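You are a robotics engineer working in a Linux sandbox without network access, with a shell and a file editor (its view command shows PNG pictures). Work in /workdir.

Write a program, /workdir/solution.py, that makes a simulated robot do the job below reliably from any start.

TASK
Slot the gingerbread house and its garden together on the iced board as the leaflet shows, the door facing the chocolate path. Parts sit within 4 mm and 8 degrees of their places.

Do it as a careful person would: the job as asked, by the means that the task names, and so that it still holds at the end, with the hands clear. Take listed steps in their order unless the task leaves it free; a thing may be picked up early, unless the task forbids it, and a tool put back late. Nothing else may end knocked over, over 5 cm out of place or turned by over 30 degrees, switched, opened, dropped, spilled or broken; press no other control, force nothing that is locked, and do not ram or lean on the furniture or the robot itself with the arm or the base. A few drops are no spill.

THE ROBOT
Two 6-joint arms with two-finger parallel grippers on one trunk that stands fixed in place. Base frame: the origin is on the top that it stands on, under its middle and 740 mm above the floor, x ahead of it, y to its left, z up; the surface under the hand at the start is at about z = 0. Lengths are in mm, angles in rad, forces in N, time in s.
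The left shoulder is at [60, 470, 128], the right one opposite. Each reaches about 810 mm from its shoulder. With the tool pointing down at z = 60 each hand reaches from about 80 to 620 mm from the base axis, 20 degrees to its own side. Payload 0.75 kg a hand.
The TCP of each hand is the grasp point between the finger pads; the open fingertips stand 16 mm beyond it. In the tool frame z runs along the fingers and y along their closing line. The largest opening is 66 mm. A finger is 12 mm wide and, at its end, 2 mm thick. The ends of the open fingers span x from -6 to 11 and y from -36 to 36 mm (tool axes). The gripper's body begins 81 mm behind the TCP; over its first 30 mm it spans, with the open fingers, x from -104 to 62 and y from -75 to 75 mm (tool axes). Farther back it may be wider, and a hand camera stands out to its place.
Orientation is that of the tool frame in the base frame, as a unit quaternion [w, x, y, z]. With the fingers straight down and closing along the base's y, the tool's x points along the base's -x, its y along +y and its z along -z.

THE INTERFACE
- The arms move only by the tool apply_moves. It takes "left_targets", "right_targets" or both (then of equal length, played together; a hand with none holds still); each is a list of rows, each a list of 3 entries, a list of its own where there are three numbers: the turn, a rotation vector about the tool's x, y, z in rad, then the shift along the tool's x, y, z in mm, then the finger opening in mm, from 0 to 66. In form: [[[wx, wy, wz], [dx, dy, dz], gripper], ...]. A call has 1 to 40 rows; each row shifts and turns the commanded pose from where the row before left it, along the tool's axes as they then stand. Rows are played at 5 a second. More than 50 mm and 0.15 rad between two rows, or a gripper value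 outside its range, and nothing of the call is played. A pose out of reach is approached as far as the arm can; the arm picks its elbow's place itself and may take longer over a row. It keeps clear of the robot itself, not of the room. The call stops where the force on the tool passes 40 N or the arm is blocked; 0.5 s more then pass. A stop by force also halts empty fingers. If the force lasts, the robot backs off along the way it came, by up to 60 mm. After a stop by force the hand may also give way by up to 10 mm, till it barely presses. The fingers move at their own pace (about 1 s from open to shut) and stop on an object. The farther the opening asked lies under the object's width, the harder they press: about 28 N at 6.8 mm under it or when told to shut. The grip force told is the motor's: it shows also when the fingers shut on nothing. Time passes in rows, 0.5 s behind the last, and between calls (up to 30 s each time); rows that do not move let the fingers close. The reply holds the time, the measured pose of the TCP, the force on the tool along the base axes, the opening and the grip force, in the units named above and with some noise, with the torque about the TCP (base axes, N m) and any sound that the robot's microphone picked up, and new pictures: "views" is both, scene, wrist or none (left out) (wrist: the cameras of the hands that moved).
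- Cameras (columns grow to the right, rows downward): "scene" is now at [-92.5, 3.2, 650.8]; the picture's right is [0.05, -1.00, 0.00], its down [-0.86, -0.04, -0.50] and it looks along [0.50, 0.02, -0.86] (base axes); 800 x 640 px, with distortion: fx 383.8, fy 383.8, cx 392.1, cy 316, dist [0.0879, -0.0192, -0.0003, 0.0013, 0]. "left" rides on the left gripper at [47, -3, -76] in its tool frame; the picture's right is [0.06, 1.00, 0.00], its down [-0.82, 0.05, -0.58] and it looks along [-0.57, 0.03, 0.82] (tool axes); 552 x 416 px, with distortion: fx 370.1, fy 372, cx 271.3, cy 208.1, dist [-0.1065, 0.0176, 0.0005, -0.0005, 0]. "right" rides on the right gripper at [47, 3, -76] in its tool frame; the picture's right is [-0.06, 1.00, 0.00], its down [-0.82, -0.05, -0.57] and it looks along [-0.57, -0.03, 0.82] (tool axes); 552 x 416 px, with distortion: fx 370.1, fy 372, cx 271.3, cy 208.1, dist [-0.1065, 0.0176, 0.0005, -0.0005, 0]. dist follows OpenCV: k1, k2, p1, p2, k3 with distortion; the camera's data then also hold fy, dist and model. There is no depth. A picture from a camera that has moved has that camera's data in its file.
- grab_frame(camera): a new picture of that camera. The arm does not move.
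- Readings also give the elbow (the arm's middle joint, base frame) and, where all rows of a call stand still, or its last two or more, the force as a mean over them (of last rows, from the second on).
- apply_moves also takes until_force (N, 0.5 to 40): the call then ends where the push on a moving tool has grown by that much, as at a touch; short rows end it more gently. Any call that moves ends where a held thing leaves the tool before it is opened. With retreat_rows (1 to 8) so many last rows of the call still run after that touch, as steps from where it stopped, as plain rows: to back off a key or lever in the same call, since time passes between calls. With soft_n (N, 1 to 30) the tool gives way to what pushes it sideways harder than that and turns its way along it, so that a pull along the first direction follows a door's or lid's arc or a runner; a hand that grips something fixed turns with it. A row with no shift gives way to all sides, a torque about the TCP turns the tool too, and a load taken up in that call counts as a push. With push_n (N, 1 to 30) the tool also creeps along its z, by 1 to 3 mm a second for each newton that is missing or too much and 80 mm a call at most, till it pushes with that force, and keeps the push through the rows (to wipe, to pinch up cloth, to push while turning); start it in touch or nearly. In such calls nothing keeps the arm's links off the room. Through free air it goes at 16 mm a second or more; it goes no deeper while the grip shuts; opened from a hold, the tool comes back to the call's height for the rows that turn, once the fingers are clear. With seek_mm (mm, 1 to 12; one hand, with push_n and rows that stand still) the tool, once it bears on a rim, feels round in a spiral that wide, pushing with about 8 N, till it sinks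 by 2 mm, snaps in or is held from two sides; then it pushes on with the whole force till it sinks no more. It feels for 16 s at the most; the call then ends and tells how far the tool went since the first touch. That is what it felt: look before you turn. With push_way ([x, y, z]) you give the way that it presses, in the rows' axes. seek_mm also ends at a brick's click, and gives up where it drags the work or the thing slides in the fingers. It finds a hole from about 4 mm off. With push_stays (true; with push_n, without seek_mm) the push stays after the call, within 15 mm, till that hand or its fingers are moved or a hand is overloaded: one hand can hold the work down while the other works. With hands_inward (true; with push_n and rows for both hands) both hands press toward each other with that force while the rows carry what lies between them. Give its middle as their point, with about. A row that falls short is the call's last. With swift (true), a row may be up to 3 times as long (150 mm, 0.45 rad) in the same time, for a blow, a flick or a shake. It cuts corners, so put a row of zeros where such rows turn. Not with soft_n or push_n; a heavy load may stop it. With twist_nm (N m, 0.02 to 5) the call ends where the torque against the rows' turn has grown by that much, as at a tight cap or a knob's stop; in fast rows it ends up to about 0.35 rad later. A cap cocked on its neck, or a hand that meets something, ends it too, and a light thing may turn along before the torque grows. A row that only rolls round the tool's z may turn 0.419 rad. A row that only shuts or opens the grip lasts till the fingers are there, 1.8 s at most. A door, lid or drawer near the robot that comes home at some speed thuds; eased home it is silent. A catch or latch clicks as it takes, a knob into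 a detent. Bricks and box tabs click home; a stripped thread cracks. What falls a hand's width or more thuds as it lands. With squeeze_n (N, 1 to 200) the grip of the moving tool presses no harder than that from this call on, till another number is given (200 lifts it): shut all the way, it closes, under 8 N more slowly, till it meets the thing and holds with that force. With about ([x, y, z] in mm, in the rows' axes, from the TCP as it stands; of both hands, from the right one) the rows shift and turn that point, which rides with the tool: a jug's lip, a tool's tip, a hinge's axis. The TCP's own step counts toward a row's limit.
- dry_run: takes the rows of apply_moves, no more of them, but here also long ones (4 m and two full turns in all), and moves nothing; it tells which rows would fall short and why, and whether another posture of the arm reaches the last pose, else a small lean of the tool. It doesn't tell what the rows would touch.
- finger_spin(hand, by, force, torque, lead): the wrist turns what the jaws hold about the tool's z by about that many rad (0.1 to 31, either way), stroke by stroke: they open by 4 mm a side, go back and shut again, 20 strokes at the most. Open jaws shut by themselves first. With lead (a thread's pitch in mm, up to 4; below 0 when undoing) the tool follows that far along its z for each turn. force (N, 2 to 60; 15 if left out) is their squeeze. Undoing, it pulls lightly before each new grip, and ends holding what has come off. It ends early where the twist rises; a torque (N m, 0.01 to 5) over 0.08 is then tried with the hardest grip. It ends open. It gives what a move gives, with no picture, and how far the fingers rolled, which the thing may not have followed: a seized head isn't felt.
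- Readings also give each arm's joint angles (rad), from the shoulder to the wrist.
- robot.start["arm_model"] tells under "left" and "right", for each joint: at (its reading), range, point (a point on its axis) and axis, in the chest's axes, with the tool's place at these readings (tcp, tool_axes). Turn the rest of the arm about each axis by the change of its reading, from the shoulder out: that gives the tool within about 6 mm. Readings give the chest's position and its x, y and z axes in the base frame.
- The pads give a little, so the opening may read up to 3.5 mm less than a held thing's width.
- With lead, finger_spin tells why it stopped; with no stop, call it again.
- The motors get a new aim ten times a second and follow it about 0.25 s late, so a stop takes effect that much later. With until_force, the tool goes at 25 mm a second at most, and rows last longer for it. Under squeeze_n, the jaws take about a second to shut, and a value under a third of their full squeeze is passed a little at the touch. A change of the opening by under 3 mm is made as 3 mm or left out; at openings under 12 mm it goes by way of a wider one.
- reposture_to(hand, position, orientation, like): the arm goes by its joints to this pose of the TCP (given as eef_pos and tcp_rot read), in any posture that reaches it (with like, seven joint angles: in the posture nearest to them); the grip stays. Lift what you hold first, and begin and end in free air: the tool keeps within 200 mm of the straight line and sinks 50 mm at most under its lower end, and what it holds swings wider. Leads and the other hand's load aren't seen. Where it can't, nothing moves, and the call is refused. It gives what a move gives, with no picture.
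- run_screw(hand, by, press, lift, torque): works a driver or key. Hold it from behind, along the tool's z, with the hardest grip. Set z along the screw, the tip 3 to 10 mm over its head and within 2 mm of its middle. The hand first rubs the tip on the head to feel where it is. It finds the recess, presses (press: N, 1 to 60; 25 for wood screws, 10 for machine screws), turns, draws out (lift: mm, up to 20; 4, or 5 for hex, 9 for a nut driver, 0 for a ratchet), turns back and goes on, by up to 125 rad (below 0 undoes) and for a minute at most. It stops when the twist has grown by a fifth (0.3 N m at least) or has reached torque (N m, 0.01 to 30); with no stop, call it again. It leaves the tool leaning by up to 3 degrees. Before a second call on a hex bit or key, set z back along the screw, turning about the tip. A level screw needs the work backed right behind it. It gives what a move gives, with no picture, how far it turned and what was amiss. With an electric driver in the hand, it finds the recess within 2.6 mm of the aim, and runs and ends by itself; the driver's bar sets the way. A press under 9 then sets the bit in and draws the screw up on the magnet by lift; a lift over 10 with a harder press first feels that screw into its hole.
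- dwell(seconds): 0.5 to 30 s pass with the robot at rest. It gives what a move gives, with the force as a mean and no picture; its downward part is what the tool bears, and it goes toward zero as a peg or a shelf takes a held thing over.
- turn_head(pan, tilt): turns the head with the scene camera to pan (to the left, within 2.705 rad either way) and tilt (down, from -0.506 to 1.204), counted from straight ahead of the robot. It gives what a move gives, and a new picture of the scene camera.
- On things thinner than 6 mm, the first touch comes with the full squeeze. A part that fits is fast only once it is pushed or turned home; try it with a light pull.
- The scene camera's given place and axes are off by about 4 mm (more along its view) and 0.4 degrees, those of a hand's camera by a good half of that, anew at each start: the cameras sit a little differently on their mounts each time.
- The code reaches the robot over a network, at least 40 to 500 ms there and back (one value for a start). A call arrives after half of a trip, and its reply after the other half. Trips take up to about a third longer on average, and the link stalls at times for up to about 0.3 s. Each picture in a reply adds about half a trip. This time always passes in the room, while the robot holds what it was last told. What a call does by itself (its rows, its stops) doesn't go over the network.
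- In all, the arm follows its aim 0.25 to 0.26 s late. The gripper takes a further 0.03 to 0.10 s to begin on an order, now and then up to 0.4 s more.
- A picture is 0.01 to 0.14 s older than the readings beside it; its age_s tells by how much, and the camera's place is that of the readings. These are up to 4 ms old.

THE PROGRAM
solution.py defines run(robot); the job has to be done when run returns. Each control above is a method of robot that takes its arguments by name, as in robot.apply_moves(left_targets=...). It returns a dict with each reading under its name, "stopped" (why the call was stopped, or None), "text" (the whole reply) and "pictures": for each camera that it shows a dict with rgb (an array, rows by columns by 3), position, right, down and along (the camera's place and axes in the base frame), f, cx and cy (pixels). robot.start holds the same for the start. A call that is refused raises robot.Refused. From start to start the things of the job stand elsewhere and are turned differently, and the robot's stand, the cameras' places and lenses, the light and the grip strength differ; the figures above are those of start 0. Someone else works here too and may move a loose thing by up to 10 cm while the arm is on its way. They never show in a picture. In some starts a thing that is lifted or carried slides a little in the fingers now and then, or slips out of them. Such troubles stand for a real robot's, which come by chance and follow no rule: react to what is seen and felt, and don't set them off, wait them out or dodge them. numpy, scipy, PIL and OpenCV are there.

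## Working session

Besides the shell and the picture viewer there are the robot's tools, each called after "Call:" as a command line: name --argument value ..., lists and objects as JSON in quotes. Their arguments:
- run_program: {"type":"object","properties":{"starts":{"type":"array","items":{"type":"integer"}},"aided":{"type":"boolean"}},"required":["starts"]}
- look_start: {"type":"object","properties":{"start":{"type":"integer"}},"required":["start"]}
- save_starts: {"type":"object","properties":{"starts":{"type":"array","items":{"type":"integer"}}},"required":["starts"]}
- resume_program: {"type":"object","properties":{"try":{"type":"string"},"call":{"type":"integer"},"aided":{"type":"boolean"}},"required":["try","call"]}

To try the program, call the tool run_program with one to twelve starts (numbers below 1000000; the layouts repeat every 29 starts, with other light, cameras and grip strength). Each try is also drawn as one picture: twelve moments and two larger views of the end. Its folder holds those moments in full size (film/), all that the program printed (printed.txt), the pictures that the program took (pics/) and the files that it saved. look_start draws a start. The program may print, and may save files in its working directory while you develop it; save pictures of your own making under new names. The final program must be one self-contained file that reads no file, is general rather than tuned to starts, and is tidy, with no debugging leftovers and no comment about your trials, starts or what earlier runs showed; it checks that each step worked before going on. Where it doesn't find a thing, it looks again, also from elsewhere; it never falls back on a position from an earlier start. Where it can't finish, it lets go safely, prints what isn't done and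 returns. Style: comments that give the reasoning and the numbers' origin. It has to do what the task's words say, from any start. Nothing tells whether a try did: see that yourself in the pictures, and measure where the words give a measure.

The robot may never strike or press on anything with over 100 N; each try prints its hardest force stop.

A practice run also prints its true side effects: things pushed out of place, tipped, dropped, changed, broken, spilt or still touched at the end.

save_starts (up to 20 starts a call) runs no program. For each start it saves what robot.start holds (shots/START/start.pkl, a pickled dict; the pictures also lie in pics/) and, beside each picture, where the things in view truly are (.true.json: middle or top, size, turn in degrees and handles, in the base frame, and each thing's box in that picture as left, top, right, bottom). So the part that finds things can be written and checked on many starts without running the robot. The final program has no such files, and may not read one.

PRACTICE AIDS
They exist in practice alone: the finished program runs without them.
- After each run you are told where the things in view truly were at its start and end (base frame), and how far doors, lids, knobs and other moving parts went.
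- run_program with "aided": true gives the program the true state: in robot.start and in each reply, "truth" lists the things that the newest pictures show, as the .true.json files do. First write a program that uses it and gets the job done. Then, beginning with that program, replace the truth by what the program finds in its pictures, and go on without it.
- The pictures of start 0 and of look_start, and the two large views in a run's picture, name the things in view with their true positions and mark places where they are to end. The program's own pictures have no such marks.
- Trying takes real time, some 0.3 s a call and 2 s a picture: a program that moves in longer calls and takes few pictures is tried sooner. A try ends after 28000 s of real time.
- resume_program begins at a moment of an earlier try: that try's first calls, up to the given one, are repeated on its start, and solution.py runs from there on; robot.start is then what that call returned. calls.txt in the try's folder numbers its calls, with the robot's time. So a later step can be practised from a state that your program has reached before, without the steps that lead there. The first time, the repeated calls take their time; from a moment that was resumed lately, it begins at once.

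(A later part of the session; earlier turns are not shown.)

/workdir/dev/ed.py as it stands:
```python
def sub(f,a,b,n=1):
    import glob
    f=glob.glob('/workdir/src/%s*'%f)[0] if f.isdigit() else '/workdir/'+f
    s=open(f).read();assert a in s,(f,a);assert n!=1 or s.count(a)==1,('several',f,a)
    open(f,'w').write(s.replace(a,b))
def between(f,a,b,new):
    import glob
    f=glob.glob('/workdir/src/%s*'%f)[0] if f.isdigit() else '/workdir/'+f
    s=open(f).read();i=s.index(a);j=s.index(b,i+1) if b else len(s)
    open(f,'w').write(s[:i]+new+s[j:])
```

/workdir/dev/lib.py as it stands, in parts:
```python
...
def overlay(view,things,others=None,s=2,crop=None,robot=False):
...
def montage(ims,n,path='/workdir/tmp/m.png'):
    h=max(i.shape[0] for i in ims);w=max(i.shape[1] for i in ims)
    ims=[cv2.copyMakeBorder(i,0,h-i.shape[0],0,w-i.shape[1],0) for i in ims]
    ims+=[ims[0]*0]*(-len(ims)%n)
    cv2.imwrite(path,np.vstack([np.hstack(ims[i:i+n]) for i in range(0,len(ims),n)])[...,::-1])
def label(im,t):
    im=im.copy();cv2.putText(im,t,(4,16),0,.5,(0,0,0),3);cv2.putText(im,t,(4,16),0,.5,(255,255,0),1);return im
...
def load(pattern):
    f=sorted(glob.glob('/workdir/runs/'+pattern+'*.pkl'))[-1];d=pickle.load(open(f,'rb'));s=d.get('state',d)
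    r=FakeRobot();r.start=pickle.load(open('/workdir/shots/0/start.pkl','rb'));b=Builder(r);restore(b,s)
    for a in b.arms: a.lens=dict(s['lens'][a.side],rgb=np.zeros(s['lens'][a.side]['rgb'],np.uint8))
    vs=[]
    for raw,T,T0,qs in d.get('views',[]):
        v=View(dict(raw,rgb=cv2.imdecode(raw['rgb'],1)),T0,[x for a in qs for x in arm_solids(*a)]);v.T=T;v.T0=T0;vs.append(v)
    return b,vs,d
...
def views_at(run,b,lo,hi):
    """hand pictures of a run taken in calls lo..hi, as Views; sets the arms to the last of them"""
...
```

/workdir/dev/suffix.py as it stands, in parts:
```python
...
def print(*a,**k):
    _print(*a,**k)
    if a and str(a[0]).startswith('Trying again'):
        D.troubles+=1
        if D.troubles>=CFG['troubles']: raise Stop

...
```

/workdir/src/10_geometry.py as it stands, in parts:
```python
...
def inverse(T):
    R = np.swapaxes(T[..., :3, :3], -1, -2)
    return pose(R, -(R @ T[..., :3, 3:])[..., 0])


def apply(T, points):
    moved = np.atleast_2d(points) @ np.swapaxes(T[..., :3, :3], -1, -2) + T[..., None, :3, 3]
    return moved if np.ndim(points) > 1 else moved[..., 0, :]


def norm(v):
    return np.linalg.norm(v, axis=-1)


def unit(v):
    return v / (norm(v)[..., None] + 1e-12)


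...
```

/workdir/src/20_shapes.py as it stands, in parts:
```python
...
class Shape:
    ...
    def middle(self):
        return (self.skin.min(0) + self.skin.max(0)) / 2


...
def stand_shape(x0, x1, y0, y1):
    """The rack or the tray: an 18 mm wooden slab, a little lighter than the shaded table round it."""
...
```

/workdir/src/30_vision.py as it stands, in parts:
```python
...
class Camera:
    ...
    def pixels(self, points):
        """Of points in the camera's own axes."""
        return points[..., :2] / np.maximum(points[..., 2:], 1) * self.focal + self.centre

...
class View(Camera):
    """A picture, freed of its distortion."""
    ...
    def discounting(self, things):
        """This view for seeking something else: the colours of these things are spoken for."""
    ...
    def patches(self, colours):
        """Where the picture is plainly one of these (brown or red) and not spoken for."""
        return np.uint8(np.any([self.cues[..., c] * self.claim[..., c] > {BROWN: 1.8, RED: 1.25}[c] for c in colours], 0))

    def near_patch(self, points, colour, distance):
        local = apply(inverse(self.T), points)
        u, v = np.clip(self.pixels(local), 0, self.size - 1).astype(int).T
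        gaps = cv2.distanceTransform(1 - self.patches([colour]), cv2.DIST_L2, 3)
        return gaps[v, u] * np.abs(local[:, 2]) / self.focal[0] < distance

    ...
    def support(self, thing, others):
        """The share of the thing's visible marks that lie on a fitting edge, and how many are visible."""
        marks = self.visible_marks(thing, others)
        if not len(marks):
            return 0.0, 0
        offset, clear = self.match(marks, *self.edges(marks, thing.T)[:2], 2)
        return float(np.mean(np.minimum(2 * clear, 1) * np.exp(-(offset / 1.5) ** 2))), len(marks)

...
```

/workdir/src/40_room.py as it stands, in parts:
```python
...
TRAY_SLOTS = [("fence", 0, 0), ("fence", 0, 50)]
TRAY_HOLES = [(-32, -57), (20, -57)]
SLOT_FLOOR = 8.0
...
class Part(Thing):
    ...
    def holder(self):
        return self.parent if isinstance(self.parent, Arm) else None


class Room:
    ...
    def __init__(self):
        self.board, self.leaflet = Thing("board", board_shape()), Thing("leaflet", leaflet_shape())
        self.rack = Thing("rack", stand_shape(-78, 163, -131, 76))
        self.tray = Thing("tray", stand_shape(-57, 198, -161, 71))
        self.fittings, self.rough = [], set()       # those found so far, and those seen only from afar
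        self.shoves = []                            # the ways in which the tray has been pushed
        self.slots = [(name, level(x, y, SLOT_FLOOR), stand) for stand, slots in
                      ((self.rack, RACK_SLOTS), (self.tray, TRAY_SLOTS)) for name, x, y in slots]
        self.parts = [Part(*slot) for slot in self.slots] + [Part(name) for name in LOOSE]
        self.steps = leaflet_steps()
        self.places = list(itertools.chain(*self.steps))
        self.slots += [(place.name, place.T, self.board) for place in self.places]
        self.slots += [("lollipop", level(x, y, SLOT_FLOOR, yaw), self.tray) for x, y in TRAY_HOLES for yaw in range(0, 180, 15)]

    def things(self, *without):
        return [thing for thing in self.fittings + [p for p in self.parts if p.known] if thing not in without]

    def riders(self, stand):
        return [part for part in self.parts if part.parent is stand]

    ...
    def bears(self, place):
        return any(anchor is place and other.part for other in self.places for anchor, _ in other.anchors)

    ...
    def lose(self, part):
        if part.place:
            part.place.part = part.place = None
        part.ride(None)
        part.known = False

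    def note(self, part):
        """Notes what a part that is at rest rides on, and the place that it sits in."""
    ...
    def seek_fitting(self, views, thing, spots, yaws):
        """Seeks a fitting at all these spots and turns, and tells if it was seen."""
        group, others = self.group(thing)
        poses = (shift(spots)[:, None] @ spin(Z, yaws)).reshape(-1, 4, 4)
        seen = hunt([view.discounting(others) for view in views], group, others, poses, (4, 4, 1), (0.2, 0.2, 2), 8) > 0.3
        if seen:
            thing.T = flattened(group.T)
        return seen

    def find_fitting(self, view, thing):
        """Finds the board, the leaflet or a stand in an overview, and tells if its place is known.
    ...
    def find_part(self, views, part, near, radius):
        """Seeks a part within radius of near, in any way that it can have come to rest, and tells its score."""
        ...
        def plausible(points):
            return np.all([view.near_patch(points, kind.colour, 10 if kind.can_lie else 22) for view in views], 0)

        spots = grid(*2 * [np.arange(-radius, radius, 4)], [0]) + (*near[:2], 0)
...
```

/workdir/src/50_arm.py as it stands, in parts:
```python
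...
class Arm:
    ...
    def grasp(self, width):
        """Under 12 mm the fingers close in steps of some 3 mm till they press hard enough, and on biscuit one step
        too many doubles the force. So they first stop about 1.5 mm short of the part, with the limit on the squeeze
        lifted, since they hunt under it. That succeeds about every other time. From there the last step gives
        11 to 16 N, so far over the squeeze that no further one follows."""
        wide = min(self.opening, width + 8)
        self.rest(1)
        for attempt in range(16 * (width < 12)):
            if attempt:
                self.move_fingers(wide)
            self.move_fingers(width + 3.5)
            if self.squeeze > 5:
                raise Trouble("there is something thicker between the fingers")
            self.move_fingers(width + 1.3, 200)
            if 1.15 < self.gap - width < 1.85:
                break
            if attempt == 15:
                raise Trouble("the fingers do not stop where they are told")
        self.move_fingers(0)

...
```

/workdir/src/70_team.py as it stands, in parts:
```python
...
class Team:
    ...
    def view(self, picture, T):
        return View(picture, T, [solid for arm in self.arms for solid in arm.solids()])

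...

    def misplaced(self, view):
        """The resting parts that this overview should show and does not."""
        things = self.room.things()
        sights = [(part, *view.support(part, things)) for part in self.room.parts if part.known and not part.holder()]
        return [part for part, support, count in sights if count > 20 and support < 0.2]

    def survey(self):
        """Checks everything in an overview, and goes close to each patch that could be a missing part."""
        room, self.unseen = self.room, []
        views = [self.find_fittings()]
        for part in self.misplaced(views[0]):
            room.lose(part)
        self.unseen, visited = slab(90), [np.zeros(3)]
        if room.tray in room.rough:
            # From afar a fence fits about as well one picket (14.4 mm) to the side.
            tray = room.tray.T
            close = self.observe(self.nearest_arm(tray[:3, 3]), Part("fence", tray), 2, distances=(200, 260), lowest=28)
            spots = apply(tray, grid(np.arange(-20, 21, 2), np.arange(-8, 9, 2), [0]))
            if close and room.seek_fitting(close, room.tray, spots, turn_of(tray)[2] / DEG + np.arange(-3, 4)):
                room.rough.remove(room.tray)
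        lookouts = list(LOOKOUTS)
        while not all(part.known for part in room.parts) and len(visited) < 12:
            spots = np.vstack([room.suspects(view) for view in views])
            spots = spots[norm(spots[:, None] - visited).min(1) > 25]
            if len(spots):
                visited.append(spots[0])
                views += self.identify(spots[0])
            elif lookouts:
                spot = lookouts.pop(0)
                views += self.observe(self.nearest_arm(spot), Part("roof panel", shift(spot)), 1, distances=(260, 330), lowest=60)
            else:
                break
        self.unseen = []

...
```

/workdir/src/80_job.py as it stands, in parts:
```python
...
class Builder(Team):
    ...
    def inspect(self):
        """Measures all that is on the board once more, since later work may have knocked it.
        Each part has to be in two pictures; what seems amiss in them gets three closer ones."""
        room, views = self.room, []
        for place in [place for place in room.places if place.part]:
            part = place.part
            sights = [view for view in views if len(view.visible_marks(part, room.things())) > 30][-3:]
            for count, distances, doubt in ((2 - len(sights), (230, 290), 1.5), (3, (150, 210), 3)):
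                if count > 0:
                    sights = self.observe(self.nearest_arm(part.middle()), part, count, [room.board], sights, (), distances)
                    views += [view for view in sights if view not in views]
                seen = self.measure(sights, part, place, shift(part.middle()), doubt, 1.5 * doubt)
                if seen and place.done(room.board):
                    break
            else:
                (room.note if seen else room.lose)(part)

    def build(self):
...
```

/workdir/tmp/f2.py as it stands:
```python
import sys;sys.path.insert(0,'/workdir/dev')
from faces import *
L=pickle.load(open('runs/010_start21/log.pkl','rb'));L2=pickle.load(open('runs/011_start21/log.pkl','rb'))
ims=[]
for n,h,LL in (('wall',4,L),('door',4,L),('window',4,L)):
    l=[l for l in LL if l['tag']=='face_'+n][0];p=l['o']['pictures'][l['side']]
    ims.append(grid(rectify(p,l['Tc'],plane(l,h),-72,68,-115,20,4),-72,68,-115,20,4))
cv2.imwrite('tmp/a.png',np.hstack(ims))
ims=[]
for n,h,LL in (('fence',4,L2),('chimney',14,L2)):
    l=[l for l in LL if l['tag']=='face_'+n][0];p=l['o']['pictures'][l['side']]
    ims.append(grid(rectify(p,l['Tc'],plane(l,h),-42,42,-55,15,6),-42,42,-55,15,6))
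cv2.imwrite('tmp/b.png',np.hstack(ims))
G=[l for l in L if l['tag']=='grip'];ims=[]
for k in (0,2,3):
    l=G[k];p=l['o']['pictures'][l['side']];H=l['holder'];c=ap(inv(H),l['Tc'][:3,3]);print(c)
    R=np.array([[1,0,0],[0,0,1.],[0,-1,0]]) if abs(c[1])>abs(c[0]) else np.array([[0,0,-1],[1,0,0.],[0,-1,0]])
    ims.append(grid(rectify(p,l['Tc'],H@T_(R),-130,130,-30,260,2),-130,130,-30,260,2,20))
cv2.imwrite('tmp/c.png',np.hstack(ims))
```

```bash
cd /workdir && cat > tmp/e.py <<'EOF'
from ed import *
sub('50','''            if self.squeeze > 5:
''','''            if self.squeeze > 5 and self.gap > width + 4.5:
''')
between('70','    def misplaced(','    def survey(','''    def misplaced(self, view):
        """The resting parts that this overview should show and does not. One that bears others is mostly in their shade."""
        room = self.room
        sights = [(part, *view.support(part, room.things())) for part in room.parts
                  if part.known and not part.holder() and not room.bears(part.place)]
        return [part for part, support, count in sights if count > 20 and support < 0.2]

''')
sub('70','''        for part in self.misplaced(views[0]):
            room.lose(part)
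''','''        while gone := self.misplaced(views[0]):
            for part in gone:
                room.lose(part)
''')
sub('80','''                (room.note if seen else room.lose)(part)
''','''                if seen:
                    room.note(part)
                elif not room.bears(place) and sum(view.support(part, room.things())[1] for view in sights) > 60:
                    room.lose(part)
''')
EOF
./py tmp/e.py; cat dev/lib.py; grep -n -E "identify|find |fitting" runs/083_start96/printed.txt | head -70 | cut -c1-150
```

```text
import sys,pickle,glob,time,json
sys.path.insert(0,'/workdir/dev')
for f in sorted(glob.glob('/workdir/src/[1-8]*.py')): exec(compile(open(f).read(),f,'exec'))
np.set_printoptions(suppress=True,linewidth=200,precision=2)
def overlay(view,things,others=None,s=2,crop=None,robot=False):
    im=cv2.resize(view.rgb,None,fx=s,fy=s,interpolation=cv2.INTER_CUBIC)
    for t in things:
        m=view.visible_marks(t,others if others is not None else things)
        if not len(m): continue
        uv,n,_=view.edges(m,t.T);off,cl=view.match(m,uv,n,2)
        for p,o,c in zip(uv,off,cl):
            col=(0,255,0) if c>0 and abs(o)<.8 else (255,255,0) if c>0 else (255,0,255)
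            cv2.circle(im,tuple(np.round(((p+.5)*s-.5)*8).astype(int)),8,col,-1,cv2.LINE_AA,3)
    if robot:
        g=grid(np.arange(0,view.size[0],6),np.arange(0,view.size[1],6));P=np.c_[(g-view.centre)/view.focal,np.ones(len(g))]*900
        for p in g[hidden(P,np.zeros(3),view.robot,1.5)]: cv2.circle(im,tuple((p*s).astype(int)),1,(0,160,255),-1)
    if crop is not None:
        c=view.pixels(apply(inverse(view.T),crop[0]))*s;w,h=crop[1:]
        im=cv2.getRectSubPix(im,(w,h),(float(round(c[0]))+.5*(w%2==0),float(round(c[1]))+.5*(h%2==0)))
    return im
def montage(ims,n,path='/workdir/tmp/m.png'):
    h=max(i.shape[0] for i in ims);w=max(i.shape[1] for i in ims)
    ims=[cv2.copyMakeBorder(i,0,h-i.shape[0],0,w-i.shape[1],0) for i in ims]
    ims+=[ims[0]*0]*(-len(ims)%n)
    cv2.imwrite(path,np.vstack([np.hstack(ims[i:i+n]) for i in range(0,len(ims),n)])[...,::-1])
def label(im,t):
    im=im.copy();cv2.putText(im,t,(4,16),0,.5,(0,0,0),3);cv2.putText(im,t,(4,16),0,.5,(255,255,0),1);return im
def logview(l):
    side=l['side'];p=l['o']['pictures'][side];o=l['o']
    rs=hand_solids(l['T'],o[side+'_finger_gap'])
    rs=hand_solids(l['Tc']@inverse(camera_pose(p))@read_tool(o,side),o[side+'_finger_gap'])
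    if l.get('holder') is not None: rs+=hand_solids(l['holder'],o[('left' if side=='right' else 'right')+'_finger_gap'])
    return View(p,l['Tc'].copy(),rs)
def truth_of(o):
    t=o['truth'];return t['things'] if isinstance(t,dict) else t

LEAF={0:(517,-199,-85),1:(527,-233,-87),2:(516,-236,-90),3:(526,-259,-87),4:(518,-231,-91),5:(514,-301,-86),6:(533,-308,-85),7:(505,-293,-91),8:(513,-254,-96),9:(535,-297,-88),10:(492,-294,-91),11:(518,-285,-92),12:(523,-273,-87),13:(526,-235,-88),14:(524,-247,-95),15:(497,-262,-89),16:(470,-244,-87),17:(510,-232,-94),18:(519,-269,-94),19:(514,-289,-88),20:(461,-283,-91),21:(526,-224,-92),22:(467,-311,-87),23:(505,-288,-81),24:(502,-281,-98),25:(488,-241,-91),26:(497,-293,-89),27:(525,-224,-87),28:(509,-226,-92)}
def true_room(n):
    tr=json.load(open(f'/workdir/shots/{n}/pics/000_scene.true.json'))['things'];room=Room()
    def named(k): return [t for t in tr if k in t['name']]
    b=named('iced')[0];room.board.T=level(*b['centre'][:2],0,b['yaw'])
    d=named('door')[0];room.rack.T=level(*d['centre'][:2],0,d['yaw'])
    f=min(named('fence'),key=lambda t:t['centre'][0]);room.tray.T=level(*f['centre'][:2],0,f['yaw'])
    x,y,a=LEAF[n];room.leaflet.T=level(x,y,0,a)
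    room.fittings=[room.board,room.leaflet,room.rack,room.tray]
    for p,t in zip(room.parts[10:],named('roof')+named('chim')+named('lolli')):
        R=spin(Z,t['yaw'])@spin(X,t['tilt'])
        if p.name=='chimney' and t['tilt']>80 and t['centre'][2]>16: R=spin(Z,t['yaw'])@spin(Y,90)
        p.T=shift(t['centre'])@R@shift(-p.shape.middle())
    for p in room.parts: p.known=True
    return room
def desc(g):
    return '%s w%.0f z%s x%s b%d c%.1f'%(apply(g['T'],PINCH).round(),g['width'],g['T'][:3,2].round(1),g['T'][:3,0].round(1),g['back'],g['cost'])
def why(room,side,part,P,lift,top=3):
    res=[]
    for g in all_grips(part.kind):
        tool=P@g['T'];qs=solve_joints(side,np.array([tool,tool@shift(-g['back']*Z),shift(lift)@tool]))
        if joint_room(qs[0])<-0.1: continue
        op=np.array([g["width"]+SPARE]*2+[g['width']])
        c=clearance(side,qs,op,solids_of(room.things(part)))
        res.append((min(c.min(),100*joint_room(qs).min()),g,qs,op,c))
    for _,g,qs,op,c in sorted(res,key=lambda r:-r[0])[:top]:
        k=c.argmin();d={t.name:clearance(side,qs[k,None],op[k],t.solids())[0] for t in room.things(part)};d['room']=clearance(side,qs[k,None],op[k],[])[0]-.001
        print('     ',side,desc(g),'gaps',c.round(1),min(d,key=d.get),'room',joint_room(qs).round(2),qs[joint_room(qs).argmin()].round(1))

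class FakeRobot: Refused=Exception
_sfx=open('/workdir/dev/suffix.py').read()
exec(_sfx[_sfx.index('def state(b)'):_sfx.index('def keep(')])
def load(pattern):
    f=sorted(glob.glob('/workdir/runs/'+pattern+'*.pkl'))[-1];d=pickle.load(open(f,'rb'));s=d.get('state',d)
    r=FakeRobot();r.start=pickle.load(open('/workdir/shots/0/start.pkl','rb'));b=Builder(r);restore(b,s)
    for a in b.arms: a.lens=dict(s['lens'][a.side],rgb=np.zeros(s['lens'][a.side]['rgb'],np.uint8))
    vs=[]
    for raw,T,T0,qs in d.get('views',[]):
        v=View(dict(raw,rgb=cv2.imdecode(raw['rgb'],1)),T0,[x for a in qs for x in arm_solids(*a)]);v.T=T;v.T0=T0;vs.append(v)
    return b,vs,d
def dT(A,B,p):
    d=drift(A@inverse(B),p);return '%s %s'%(d[:3],d[3:]/DEG)
def views_at(run,b,lo,hi):
    """hand pictures of a run taken in calls lo..hi, as Views; sets the arms to the last of them"""
    C=pickle.load(open('/workdir/runs/%s/calls.pkl'%run,'rb'));out=[];last={}
    P=[(f,json.load(open(f))) for f in sorted(glob.glob('/workdir/runs/%s/pics/*t.json'%run))]
    for c in C:
        if c[0]>hi: break
        a=b.arms[c[1]=='right'];a.q,a.motors,a.gap=c[3],c[4],c[6];a.T=forward(a.side,a.q)
        if c[0]<lo: continue
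        pos=(forward(a.side,a.motors)@a.mount)[:3,3]
        d,f,j=min(((norm(j['position']-pos),f,j) for f,j in P if a.side in f.split('/')[-1]),key=lambda x:x[0])
        if d<2.5: last[f]=(c[0],b.view(dict(j,rgb=cv2.imread(f[:-4]+'png')[...,::-1].copy()),a.T@a.camera),a.side)
    return sorted(last.values(),key=lambda x:x[0])
1:   2    2    4s  fitting leaflet True [ 523.  -290.4] -88.4 0.41/569
2:   5   11   12s  fitting board True [327.7  48.2] -93.5 0.91/369
3:   5   11   13s  fitting leaflet True [ 528.6 -293.9] -88.5 0.54/639
4:   5   11   19s  fitting rack True [371.4 409.2] -83.3 0.64/943
5:   5   11   20s  fitting tray True [ 366.4 -191.6] -89.8 0.63/503
8:  34  112   70s  fitting board True [329.4  43.6] -92.9 0.98/369
9:  34  112   70s  fitting leaflet True [ 533.9 -298.3] -87.5 0.51/639
10:  34  112   70s  fitting rack True [369.2 404. ] -82.8 0.79/944
11:  34  112   70s  fitting tray True [ 369.2 -195. ] -88.9 0.63/503
14:  38  124   77s  identify at [ 268.8 -323.9   15. ]
15:  42  134   83s   find roof panel 0.50 [ 270.  -326.7   32. ]  2s
16:  42  134   85s   find chimney 0.29 [ 253.9 -361.6   27.8]  2s
17:  42  134   87s   find lollipop 0.26 [ 274.  -305.    30.1]  3s
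18:  44  142   93s   find roof panel 0.60 [ 270.  -326.6   31.8]  3s
19:  44  142   93s  identify at [ 408.6 -372.2   15. ]
20:  48  157  107s   find roof panel 0.81 [ 407.7 -368.7   29.7]  7s
21:  48  157  111s   find chimney 0.30 [ 394.9 -338.6   38.1]  4s
22:  48  157  114s   find lollipop 0.33 [ 416.  -395.6   25.6]  3s
23:  48  157  114s  identify at [ 339.3 -122.6   15. ]
24:  52  170  120s   find chimney 0.17 [ 336.9 -109.4   39.6]  2s
25:  52  170  126s   find lollipop 0.85 [ 326.8 -128.9    5.3]  5s
26:  52  170  126s  identify at [ 461.4 -266.9   15. ]
27:  56  180  133s   find chimney 0.20 [ 463.7 -253.2   23.1]  2s
28:  56  180  136s   find lollipop 0.87 [ 466.  -248.8    3.2]  3s
29:  56  180  136s  identify at [ 477.  -180.2   15. ]
30:  60  190  144s   find chimney 0.10 [ 522.6 -157.7   20.8]  3s
35: 108  287  191s  fitting board True [329.4  43.6] -92.9 0.98/369
36: 108  287  191s  fitting leaflet True [ 533.7 -293.5] -87.5 0.46/639
37: 108  287  192s  fitting rack True [369.2 404. ] -82.8 0.79/944
38: 108  287  192s  fitting tray True [ 369.2 -214. ] -87.1 0.68/440
40: 108  287  192s  identify at [ 338.9 -122.2   15. ]
42: 115  307  200s   find chimney 0.19 [ 341.3 -129.    19.2]  1s
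43: 115  307  201s   find lollipop 0.76 [ 326.8 -128.9    3.9]  1s
44: 117  315  204s  identify at [ 461.6 -183.9   15. ]
45: 121  323  208s   find chimney 0.00 [ 341.3 -129.    19.2]  0s
145: 721 1194  706s   fitting board True [329.4  43.6] -92.9 0.76/1039
146: 721 1194  706s   fitting leaflet True [ 533.7 -293.5] -87.5 0.46/639
147: 721 1194  707s   fitting rack True [369.7 403.9] -82.9 0.74/554
148: 721 1194  707s   fitting tray True [ 369.1 -213.9] -86.9 0.64/464
149: 722 1196  708s   fitting board True [329.4  43.6] -92.9 0.76/1039
150: 722 1196  709s   fitting leaflet True [ 537.  -293.1] -88.9 0.52/639
151: 722 1196  709s   fitting rack True [369.7 403.9] -82.9 0.73/554
152: 722 1196  709s   fitting tray True [ 369.1 -213.9] -86.9 0.64/464
154: 722 1196  709s   identify at [371.5 403.8  15. ]
155: 729 1215  718s    find chimney 0.13 [323.4 445.7  27.9]  1s
156: 729 1215  718s   identify at [321.1 401.6  15. ]
157: 733 1228  724s    find chimney 0.00 [323.4 445.7  27.9]  0s
158: 733 1228  724s   identify at [271.5 394.1  15. ]
159: 737 1240  730s    find chimney 0.00 [323.4 445.7  27.9]  0s
160: 742 1254  737s   identify at [ 464.6 -183.4   15. ]
161: 746 1268  743s    find chimney 0.00 [323.4 445.7  27.9]  0s
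177: 825 1383  820s   fitting board True [329.4  43.6] -92.9 0.73/1424
178: 825 1383  820s   fitting leaflet True [ 533.7 -293.5] -87.5 0.46/639
179: 825 1383  820s   fitting rack True [369.7 403.9] -82.9 0.73/554
180: 825 1383  820s   fitting tray True [ 369.1 -213.9] -86.9 0.59/502
181: 826 1385  822s   fitting board True [329.4  43.6] -92.9 0.73/1424
182: 826 1385  822s   fitting leaflet True [ 537.1 -293.1] -89.0 0.52/639
183: 826 1385  822s   fitting rack True [369.7 403.9] -82.9 0.74/554
184: 826 1385  822s   fitting tray True [ 369.1 -213.9] -86.9 0.59/502
186: 826 1385  822s   identify at [321.5 398.4  15. ]
187: 830 1400  830s    find chimney 0.11 [275.5 439.7  30.8]  1s
188: 830 1400  830s   identify at [371.2 405.8  15. ]
189: 834 1412  836s    find chimney 0.00 [275.5 439.7  30.8]  0s
190: 834 1412  836s   identify at [270.8 399.6  15. ]
191: 838 1424  841s    find chimney 0.00 [275.5 439.7  30.8]  0s
192: 846 1442  849s   identify at [ 464.6 -183.1   15. ]
193: 850 1455  856s    find chimney 0.00 [275.5 439.7  30.8]  0s
196: 861 1494  877s   fitting board True [329.4  43.6] -92.9 0.73/1424
197: 861 1494  877s   fitting leaflet True [ 533.8 -293.5] -87.5 0.46/639
198: 861 1494  877s   fitting rack True [369.7 403.9] -82.9 0.73/554
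```

```bash
cd /workdir && ls runs/083_start96/*.pkl | head -4; ls runs/083_start96/dbg | head -20; cat > tmp/t.py <<'EOF'
from lib import *
b,_,d=load('083_start96/dbg/0056')
vs=views_at('083_start96',b,57,60)
b2,_,d=load('083_start96/dbg/0115')
vs2=views_at('083_start96',b2,118,121)
ims=[]
for bb,V in((b,vs),(b2,vs2)):
  for n,v,s in V:
    print(n,s,v.T[:3,3])
    dv=v.discounting(bb.room.things())
    im=overlay(v,bb.room.things(),s=1)
    p=dv.patches([BROWN]);im2=v.rgb.copy();im2[p>0]=(0,0,255)
    ims+=[im,im2]
montage(ims,2)
EOF
./py tmp/t.py
```

```text
runs/083_start96/calls.pkl
runs/083_start96/state_0074.pkl
runs/083_start96/state_0133.pkl
runs/083_start96/state_0196.pkl
0038_001_seek.jpg
0038_001_seek.pkl
0042_002_find_roof_panel.jpg
0042_002_find_roof_panel.pkl
0044_003_find_roof_panel.jpg
0044_003_find_roof_panel.pkl
0048_004_find_roof_panel.jpg
0048_004_find_roof_panel.pkl
0052_005_find_lollipop.jpg
0052_005_find_lollipop.pkl
0056_006_find_lollipop.jpg
0056_006_find_lollipop.pkl
0115_007_find_lollipop.jpg
0115_007_find_lollipop.pkl
0138_008_pin_lollipop.jpg
0138_008_pin_lollipop.pkl
0171_009_pin_lollipop.jpg
0171_009_pin_lollipop.pkl
0182_010_pin_lollipop.jpg
0182_010_pin_lollipop.pkl
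58 right [ 523.25 -200.62  216.37]
60 right [ 438.56 -151.67  215.6 ]
119 right [ 505.39 -204.37  215.74]
121 right [ 421.2  -155.47  215.57]
```

View /workdir/tmp/m.png

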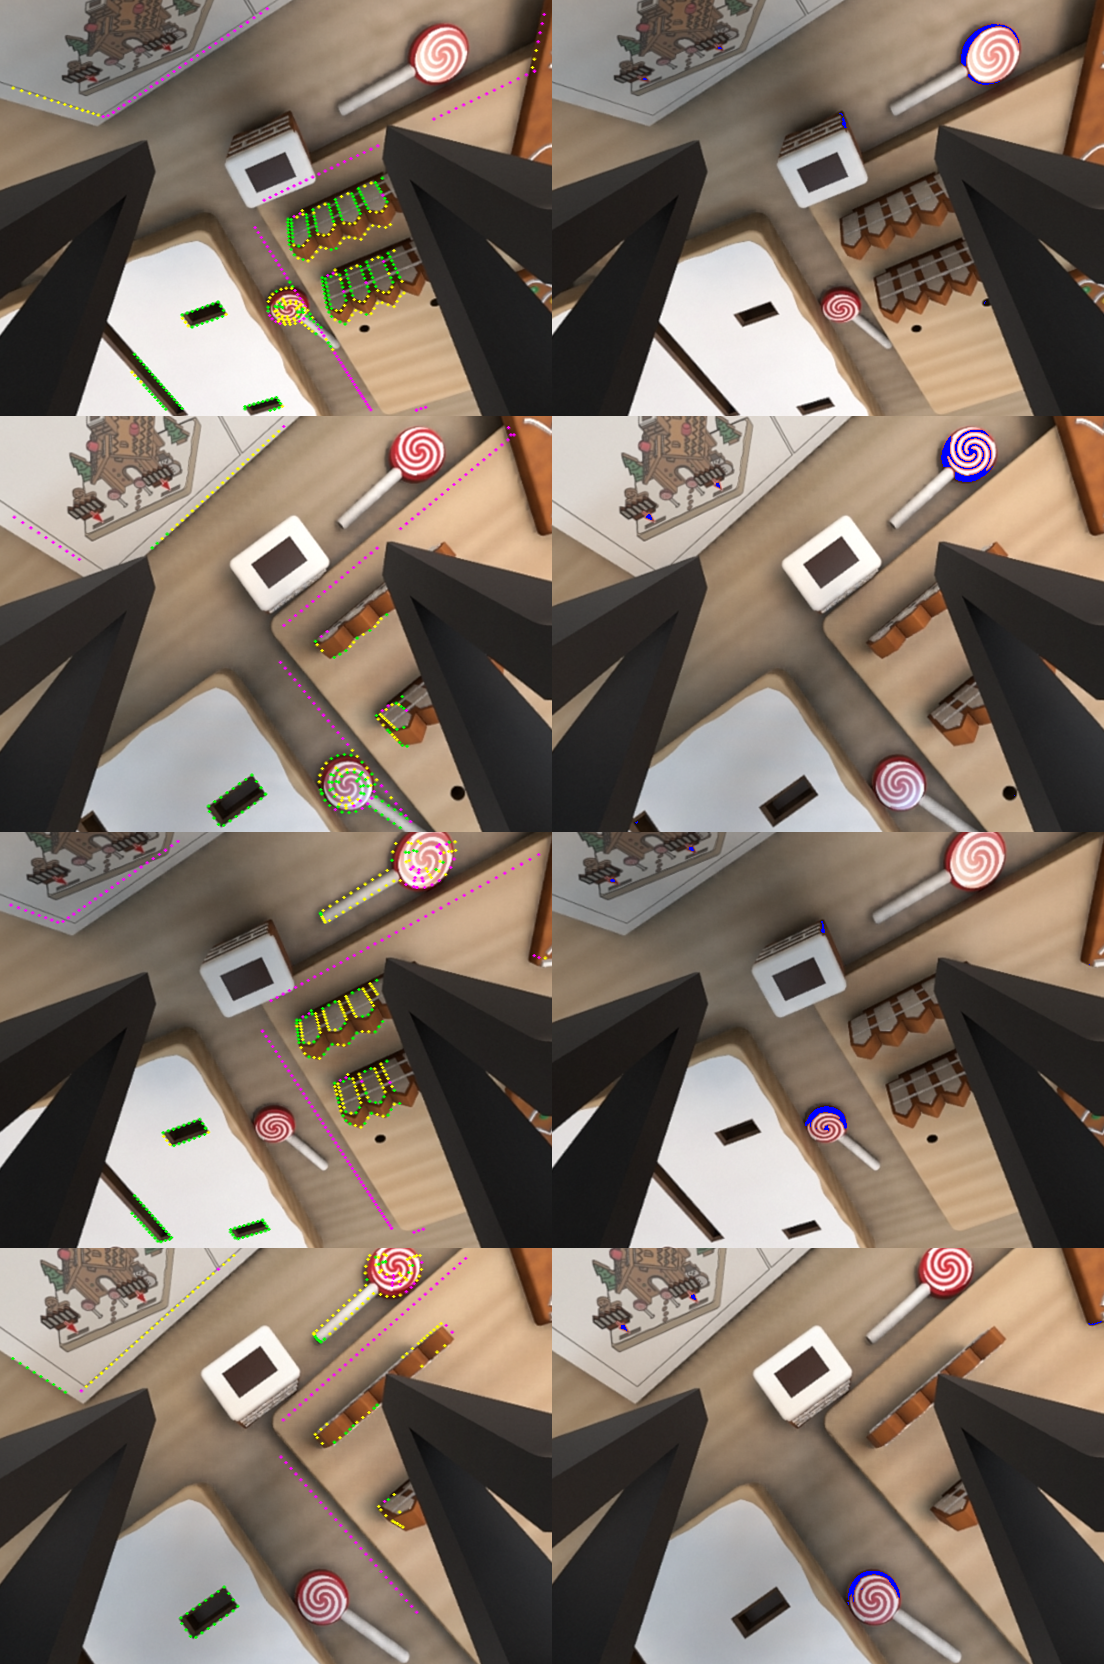

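```bash
cd /workdir && grep -n -A22 "^def chimney_shape" src/20_shapes.py; grep -n -A14 "^def stand_shape" src/20_shapes.py; cat > tmp/t.py <<'EOF'
from lib import *
View.near_patch=lambda s,p,c,d:np.ones(len(p),bool)
for tag,lo,hi in(('0056',57,60),('0115',118,121)):
    b,_,d=load('083_start96/dbg/'+tag)
    V=[v for n,v,s in views_at('083_start96',b,lo,hi)]
    t=time.time();p=b.room.parts[12];print(b.room.find_part(V,p,np.array([470,-181,15]),50),p.middle(),time.time()-t)
ims=[]
for s in (94,96,98,106,109,114):
    b,vs,d=load('083_start%d/dbg/*seek'%s)
    for v in vs[:2]: ims.append(label(overlay(v,[b.room.tray]+b.room.riders(b.room.tray),b.room.things(),s=1),str(s)))
montage(ims,3)
EOF
./py tmp/t.py
```

```text
219:def chimney_shape():
220-    shape = Shape().plate(mirrored([(0, 10.5), (15.2, 0), (19, 0), (19, 41.5)]), -14, 14)
221-    for z in (15.7, 25.7, 35.7):
222-        shape.icing([(-17, z), (17, z)], 1.0, (-14.2, 14.2))
223-    shape.frame = FLAT
224-    shape.plate(rectangle(-19, 19, -14, 14), -46, -41.5, WHITE)
225-    return shape.paint(closed(rectangle(-11, 11, -7, 7))[::-1], WHITE, [-46])
226-
227-
228-def tree_shape():
229-    tiers = [(25, 20.3), (12.7, 44.3), (20, 44.3), (9, 66.3), (14.3, 66.3), (0, 95)]
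230-    shape = Shape().plate(mirrored([(12, 0), (12, 20.3)], tiers))
231-    shape.paint(closed(mirrored([(23.4, 21.3), (11.1, 45.3), (18.4, 45.3), (7.4, 67.3), (12.7, 67.3), (0, 92.8)])), GREEN)
232-    return shape.icing([(-14.7, 31.7), (0, 27.7), (14.7, 31.7)]).icing([(-10.7, 54.7), (0, 50.7), (10.7, 54.7)])
233-
234-
235-def snowman_shape():
236-    shape = Shape().plate(mirrored([(12, 0)], arc(0, 34, 20.8, -54.8, 58, 10), arc(0, 62, 14.8, -30, 42, 6),
237-                                   [(15, 72), (15, 76.7), (9, 76.7), (9, 91)]))
238-    for radius, z, first, last in ((19.8, 34, -90, 50), (13.8, 62, -35, 45)):
239-        shape.paint(arc(0, z, radius, first, last, 12), WHITE)
240-        shape.paint(arc(0, z, radius, 180 - last, 180 - first, 12), WHITE)
241-    return shape.paint(closed(rectangle(-12.5, 12.5, 49.7, 53.3)), RED)
292:def stand_shape(x0, x1, y0, y1):
293-    """The rack or the tray: an 18 mm wooden slab, a little lighter than the shaded table round it."""
294-    shape = Shape().block((x0, y0, 0), (x1, y1, 18))
295-    shape.frame = FLAT
296-    corners = closed(rectangle(x0, x1, y0, y1))
297-    for a, b in zip(corners, corners[1:]):
298-        shape.paint([a + 12 * unit(b - a), b - 12 * unit(b - a)], WHITE, [-18])
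299-    return shape
300-
301-
302-def leaflet_shape():
303-    """An A3 tent card that leans back by 30 degrees, with its title and its plan view printed dark."""
304-    shape = Shape().block((-210, 0, 0), (210, 297, 257), side=[np.array([(0, 0), (297, 0), (148.5, 257)])])
305-    shape.frame = spin(X, -30)
306-    shape.paint(closed(rectangle(-210, 210, 0, 297)), WHITE, [-0.1])
0.6004725326282091 [ 462.42 -167.45   22.23] 1.378075122833252
0.6456881942912909 [ 462.28 -167.3    22.81] 1.3542494773864746
```

View /workdir/tmp/m.png

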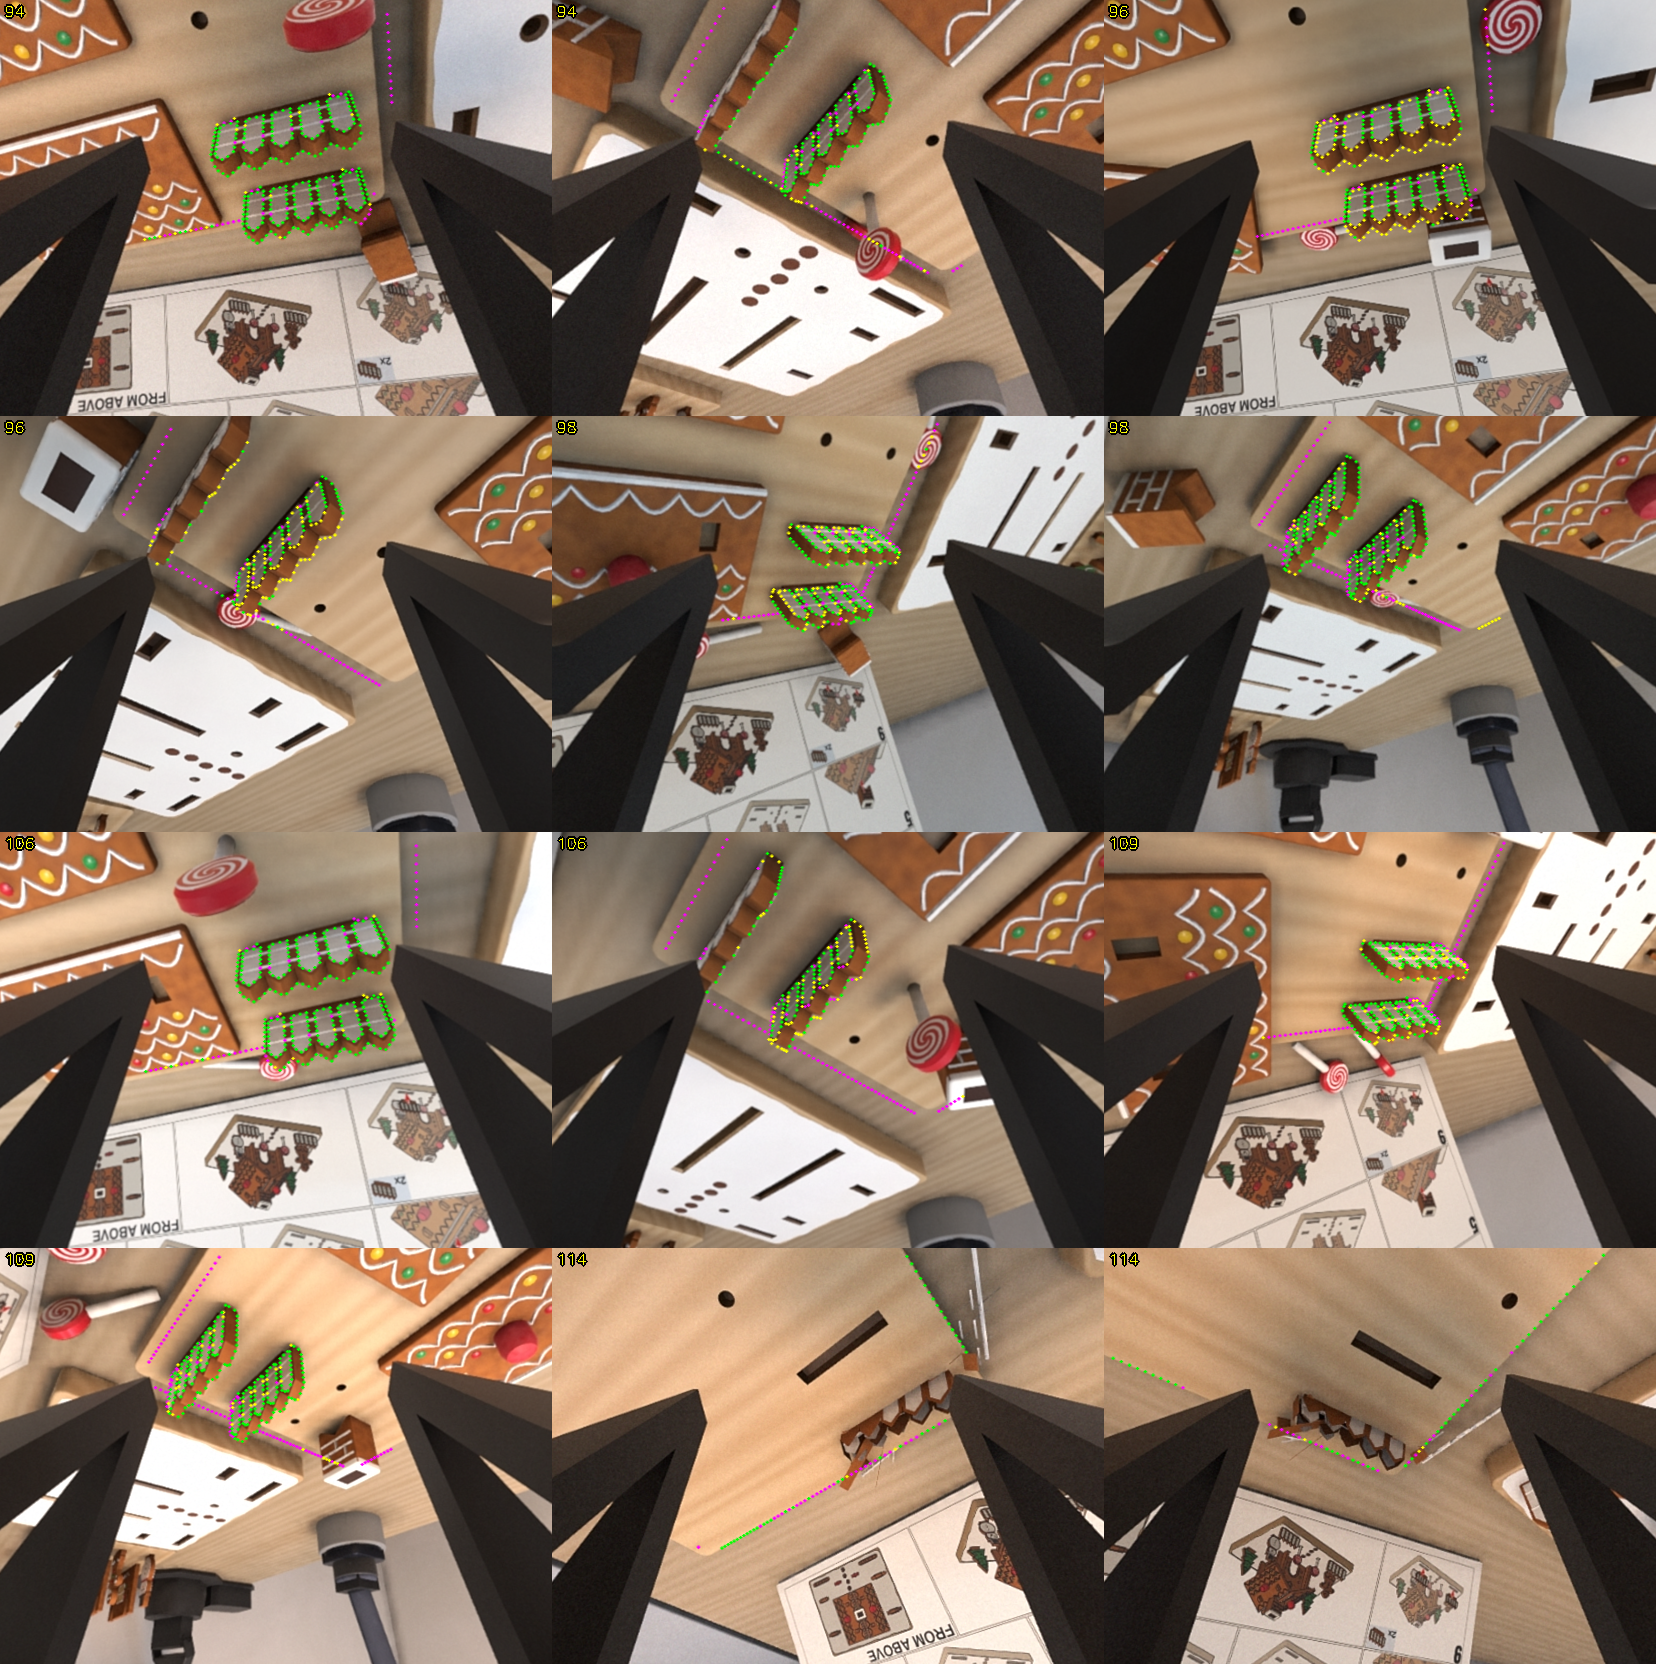

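```bash
cd /workdir && cat > tmp/t.py <<'EOF'
from lib import *
def top(v,T,x0,x1,y0,y1,z=18,s=2):
    xs,ys=np.arange(x0,x1,1/s),np.arange(y0,y1,1/s)
    P=np.stack(np.broadcast_arrays(xs[None],ys[::-1,None],z),-1).astype(float)
    uv=v.pixels(apply(inverse(v.T)@T,P.reshape(-1,3))).reshape(*P.shape[:2],2).astype(np.float32)
    return cv2.remap(v.rgb,uv,None,cv2.INTER_LINEAR)
def box(im,x0,y1,b,s=2):
    im=im.copy()
    for x in b[:2]:
        for y in range(0,im.shape[0],16): cv2.line(im,(int((x-x0)*s),y),(int((x-x0)*s),y+3),(0,255,255))
    for y in b[2:]:
        for x in range(0,im.shape[1],16): cv2.line(im,(x,int((y1-y)*s)),(x+3,int((y1-y)*s)),(0,255,255))
    return im
ims=[]
acc={'tray':[],'rack':[]}
for f in sorted(glob.glob('runs/083_start*/dbg/*pin*.pkl')+glob.glob('runs/083_start*/dbg/*find*.pkl')):
    if not any(k in f for k in('start94','start98','start109')): continue
    if not any(k in f for k in('find_','wall','gable','tree','roof','fence','man')): continue
    b,vs,d=load(f[5:-4])
    if d['state']['n']>1000 and 'fence' not in f and 'tree' not in f: continue
    for v in vs:
        if v.size[0]>600: continue
        for nm,T,bx in(('tray',b.room.tray.T,(-57,198,-161,71)),('rack',b.room.rack.T,(-78,163,-131,76))):
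            x0,x1,y0,y1=bx[0]-25,bx[1]+25,bx[2]-25,bx[3]+25
            if norm(v.T[:2,3]-apply(T,np.array([(x0+x1)/2,(y0+y1)/2,0]))[:2])>230 or (v.T[:3,2]@unit(T[:3,3]-v.T[:3,3]))<.6: continue
            im=top(v,T,x0,x1,y0,y1).astype(float);ok=(im.max(-1)>75)
            im=im/np.median(im[ok].reshape(-1,3),0)*(170,135,100) if ok.sum()>5000 else im
            im[~ok]=np.nan;acc[nm].append(im.astype(np.float16))
for nm,bx in(('tray',(-57,198,-161,71)),('rack',(-78,163,-131,76))):
    print(nm,len(acc[nm]));m=np.nan_to_num(np.nanmedian(np.array(acc[nm][:60],np.float32),0)).clip(0,255).astype(np.uint8)
    ims.append(box(m,bx[0]-25,bx[3]+25,bx))
montage(ims,2)
EOF
./py tmp/t.py 2>&1 | tail -3
```

```text
  print(nm,len(acc[nm]));m=np.nan_to_num(np.nanmedian(np.array(acc[nm][:60],np.float32),0)).clip(0,255).astype(np.uint8)
tray 70
rack 20
```

View /workdir/tmp/m.png

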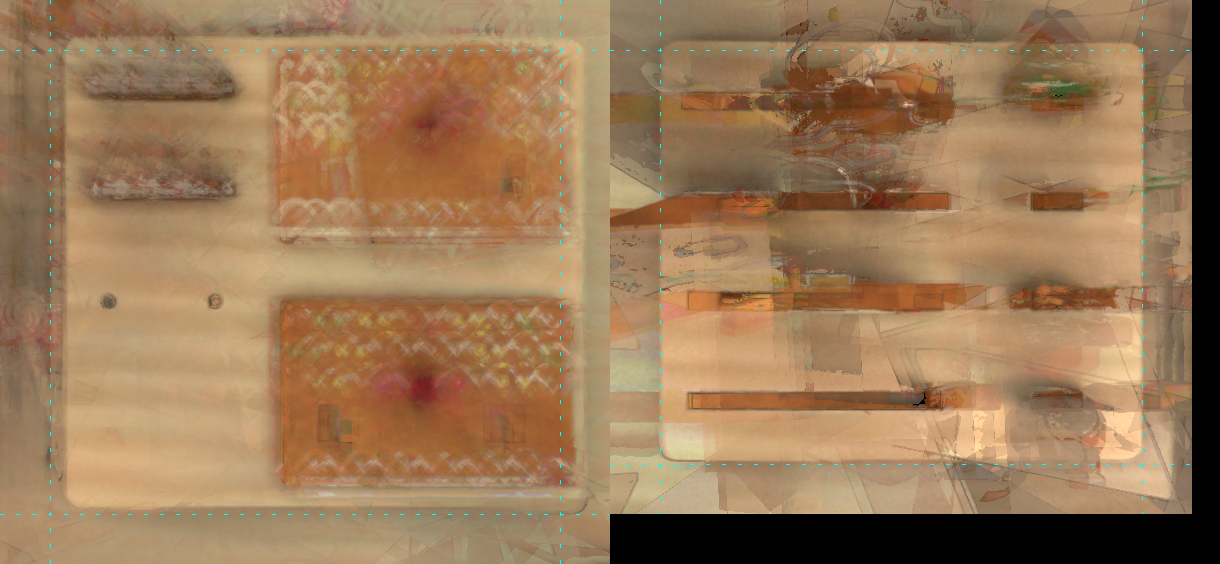

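```bash
cd /workdir && cat > tmp/e.py <<'EOF'
from ed import *
sub('40','stand_shape(-78, 163, -131, 76)','stand_shape(-78, 163, -130, 80)')
sub('40','stand_shape(-57, 198, -161, 71)','stand_shape(-50, 210, -156, 77)')
sub('40','TRAY_HOLES = [(-32, -57), (20, -57)]','TRAY_HOLES = [(-27, -55), (25, -55)]')
sub('40','''            return np.all([view.near_patch(points, kind.colour, 10 if kind.can_lie else 22) for view in views], 0)
''','''            near_colour = [view.near_patch(points, kind.colour, 10 if kind.can_lie else 22) for view in views]
            return np.all(near_colour, 0) | (part.name == "chimney")        # from above, that shows only its white cap
''')
EOF
./py tmp/e.py; cat dev/f1.py; cat dev/f2.py; (time ./py dev/f1.py $(seq 0 14)) 2>&1 | cut -c1-230 > tmp/f1a.txt & (time ./py dev/f1.py $(seq 15 28)) 2>&1 | cut -c1-230 > tmp/f1b.txt; wait; cat tmp/f1a.txt tmp/f1b.txt
```

```text
from lib import *
def do(room,place,parts,aside=False):
    s=''
    for leg in range(4):
        t=time.time()
        rs=[(find_route(room,p,place,aside),p) for p in parts()]
        r,p=min(rs,key=lambda x:x[0].cost)
        if r is NO_ROUTE:
            s+='??';p=[p for p in parts() if not p.place][0];break
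        s+='%s%.0f%s'%(r.side[0].upper(),r.cost,'' if r.target is place else 't' if r.target.flat else 's')
        if V: print('   ',p.name,r.side,'%.1f'%r.cost,desc(r.grip),(room.board.T@r.target.T)[:3,3],'%.1fs'%(time.time()-t))
        p.T=room.board.T@r.target.T;room.note(p)
        if aside or r.target is place: return s
    if not aside: p.T=room.board.T@place.T;room.note(p)
    return s
V='v' in sys.argv
if __name__=='__main__':
  for n in [int(a) for a in sys.argv[1:] if a!='v']:
    room=true_room(n);out=[];t=time.time();room.put_in_order()
    for p in room.parts[10:]: room.note(p)
    for p in room.parts[10:]:
        if room.in_the_way(p): out.append('[%s:%s]'%(p.name[:3],do(room,[q for q in room.places if q.name==p.name][0],lambda:[p],True)))
    for k,place in enumerate(room.places):
        out.append(place.name[:3]+':'+do(room,place,lambda:[p for p in room.parts if p.name==place.name and p.place not in room.places[:k]]))
    print(n,' '.join(out),'%.0fs'%(time.time()-t),flush=True)
from f1 import *
from multiprocessing import Pool
def one(a):
    n,name,seed=a;rng=np.random.default_rng(seed)
    room=true_room(n);room.put_in_order()
    for p in room.parts[10:]: room.note(p)
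    k=[i for i,pl in enumerate(room.places) if pl.name==name][seed%2 if name in('wall','tree','fence') else 0]
    for pl in room.places[:k]:
        p=[p for p in room.parts if p.name==pl.name and not p.place][0];p.T=room.board.T@pl.T;room.note(p)
    place=room.places[k];p=[p for p in room.parts if p.name==name and not p.place][0];src=p.middle();dst=(room.board.T@place.T)[:3,3]
    ground=room.relief(p)
    for _ in range(500):
        at=src+(dst-src)*rng.random()+rng.normal(0,40,3)
        T=shift(at*(1,1,0))@spin(Z,rng.uniform(0,360))@spin(X,90)@shift(-p.shape.middle())
        pts=apply(T,p.shape.skin);g=ground(pts)
        if np.ptp(g)>1: continue
        T=shift(Z*(g-pts[:,2]).max())@T
        if gaps(apply(T,p.shape.skin)[None]+Z*1,0,solids_of(room.things(p)))[0]>0.2: break
    else: return '%s none'%name
    p.T=T;room.note(p);m=p.middle()
    return '%s@%d,%d,%d:%s'%(name[:5],*m,do(room,place,lambda:[p]))
if __name__=='__main__':
    with Pool(8) as P:
        for name in sys.argv[1:]:
            print(' '.join(P.map(one,[(n,name.replace('_',' '),n) for n in range(8)])),flush=True)
Still running in the background as job /tmp/bash_jobs.1000/d7c93115cac5 (pid 27930).
```

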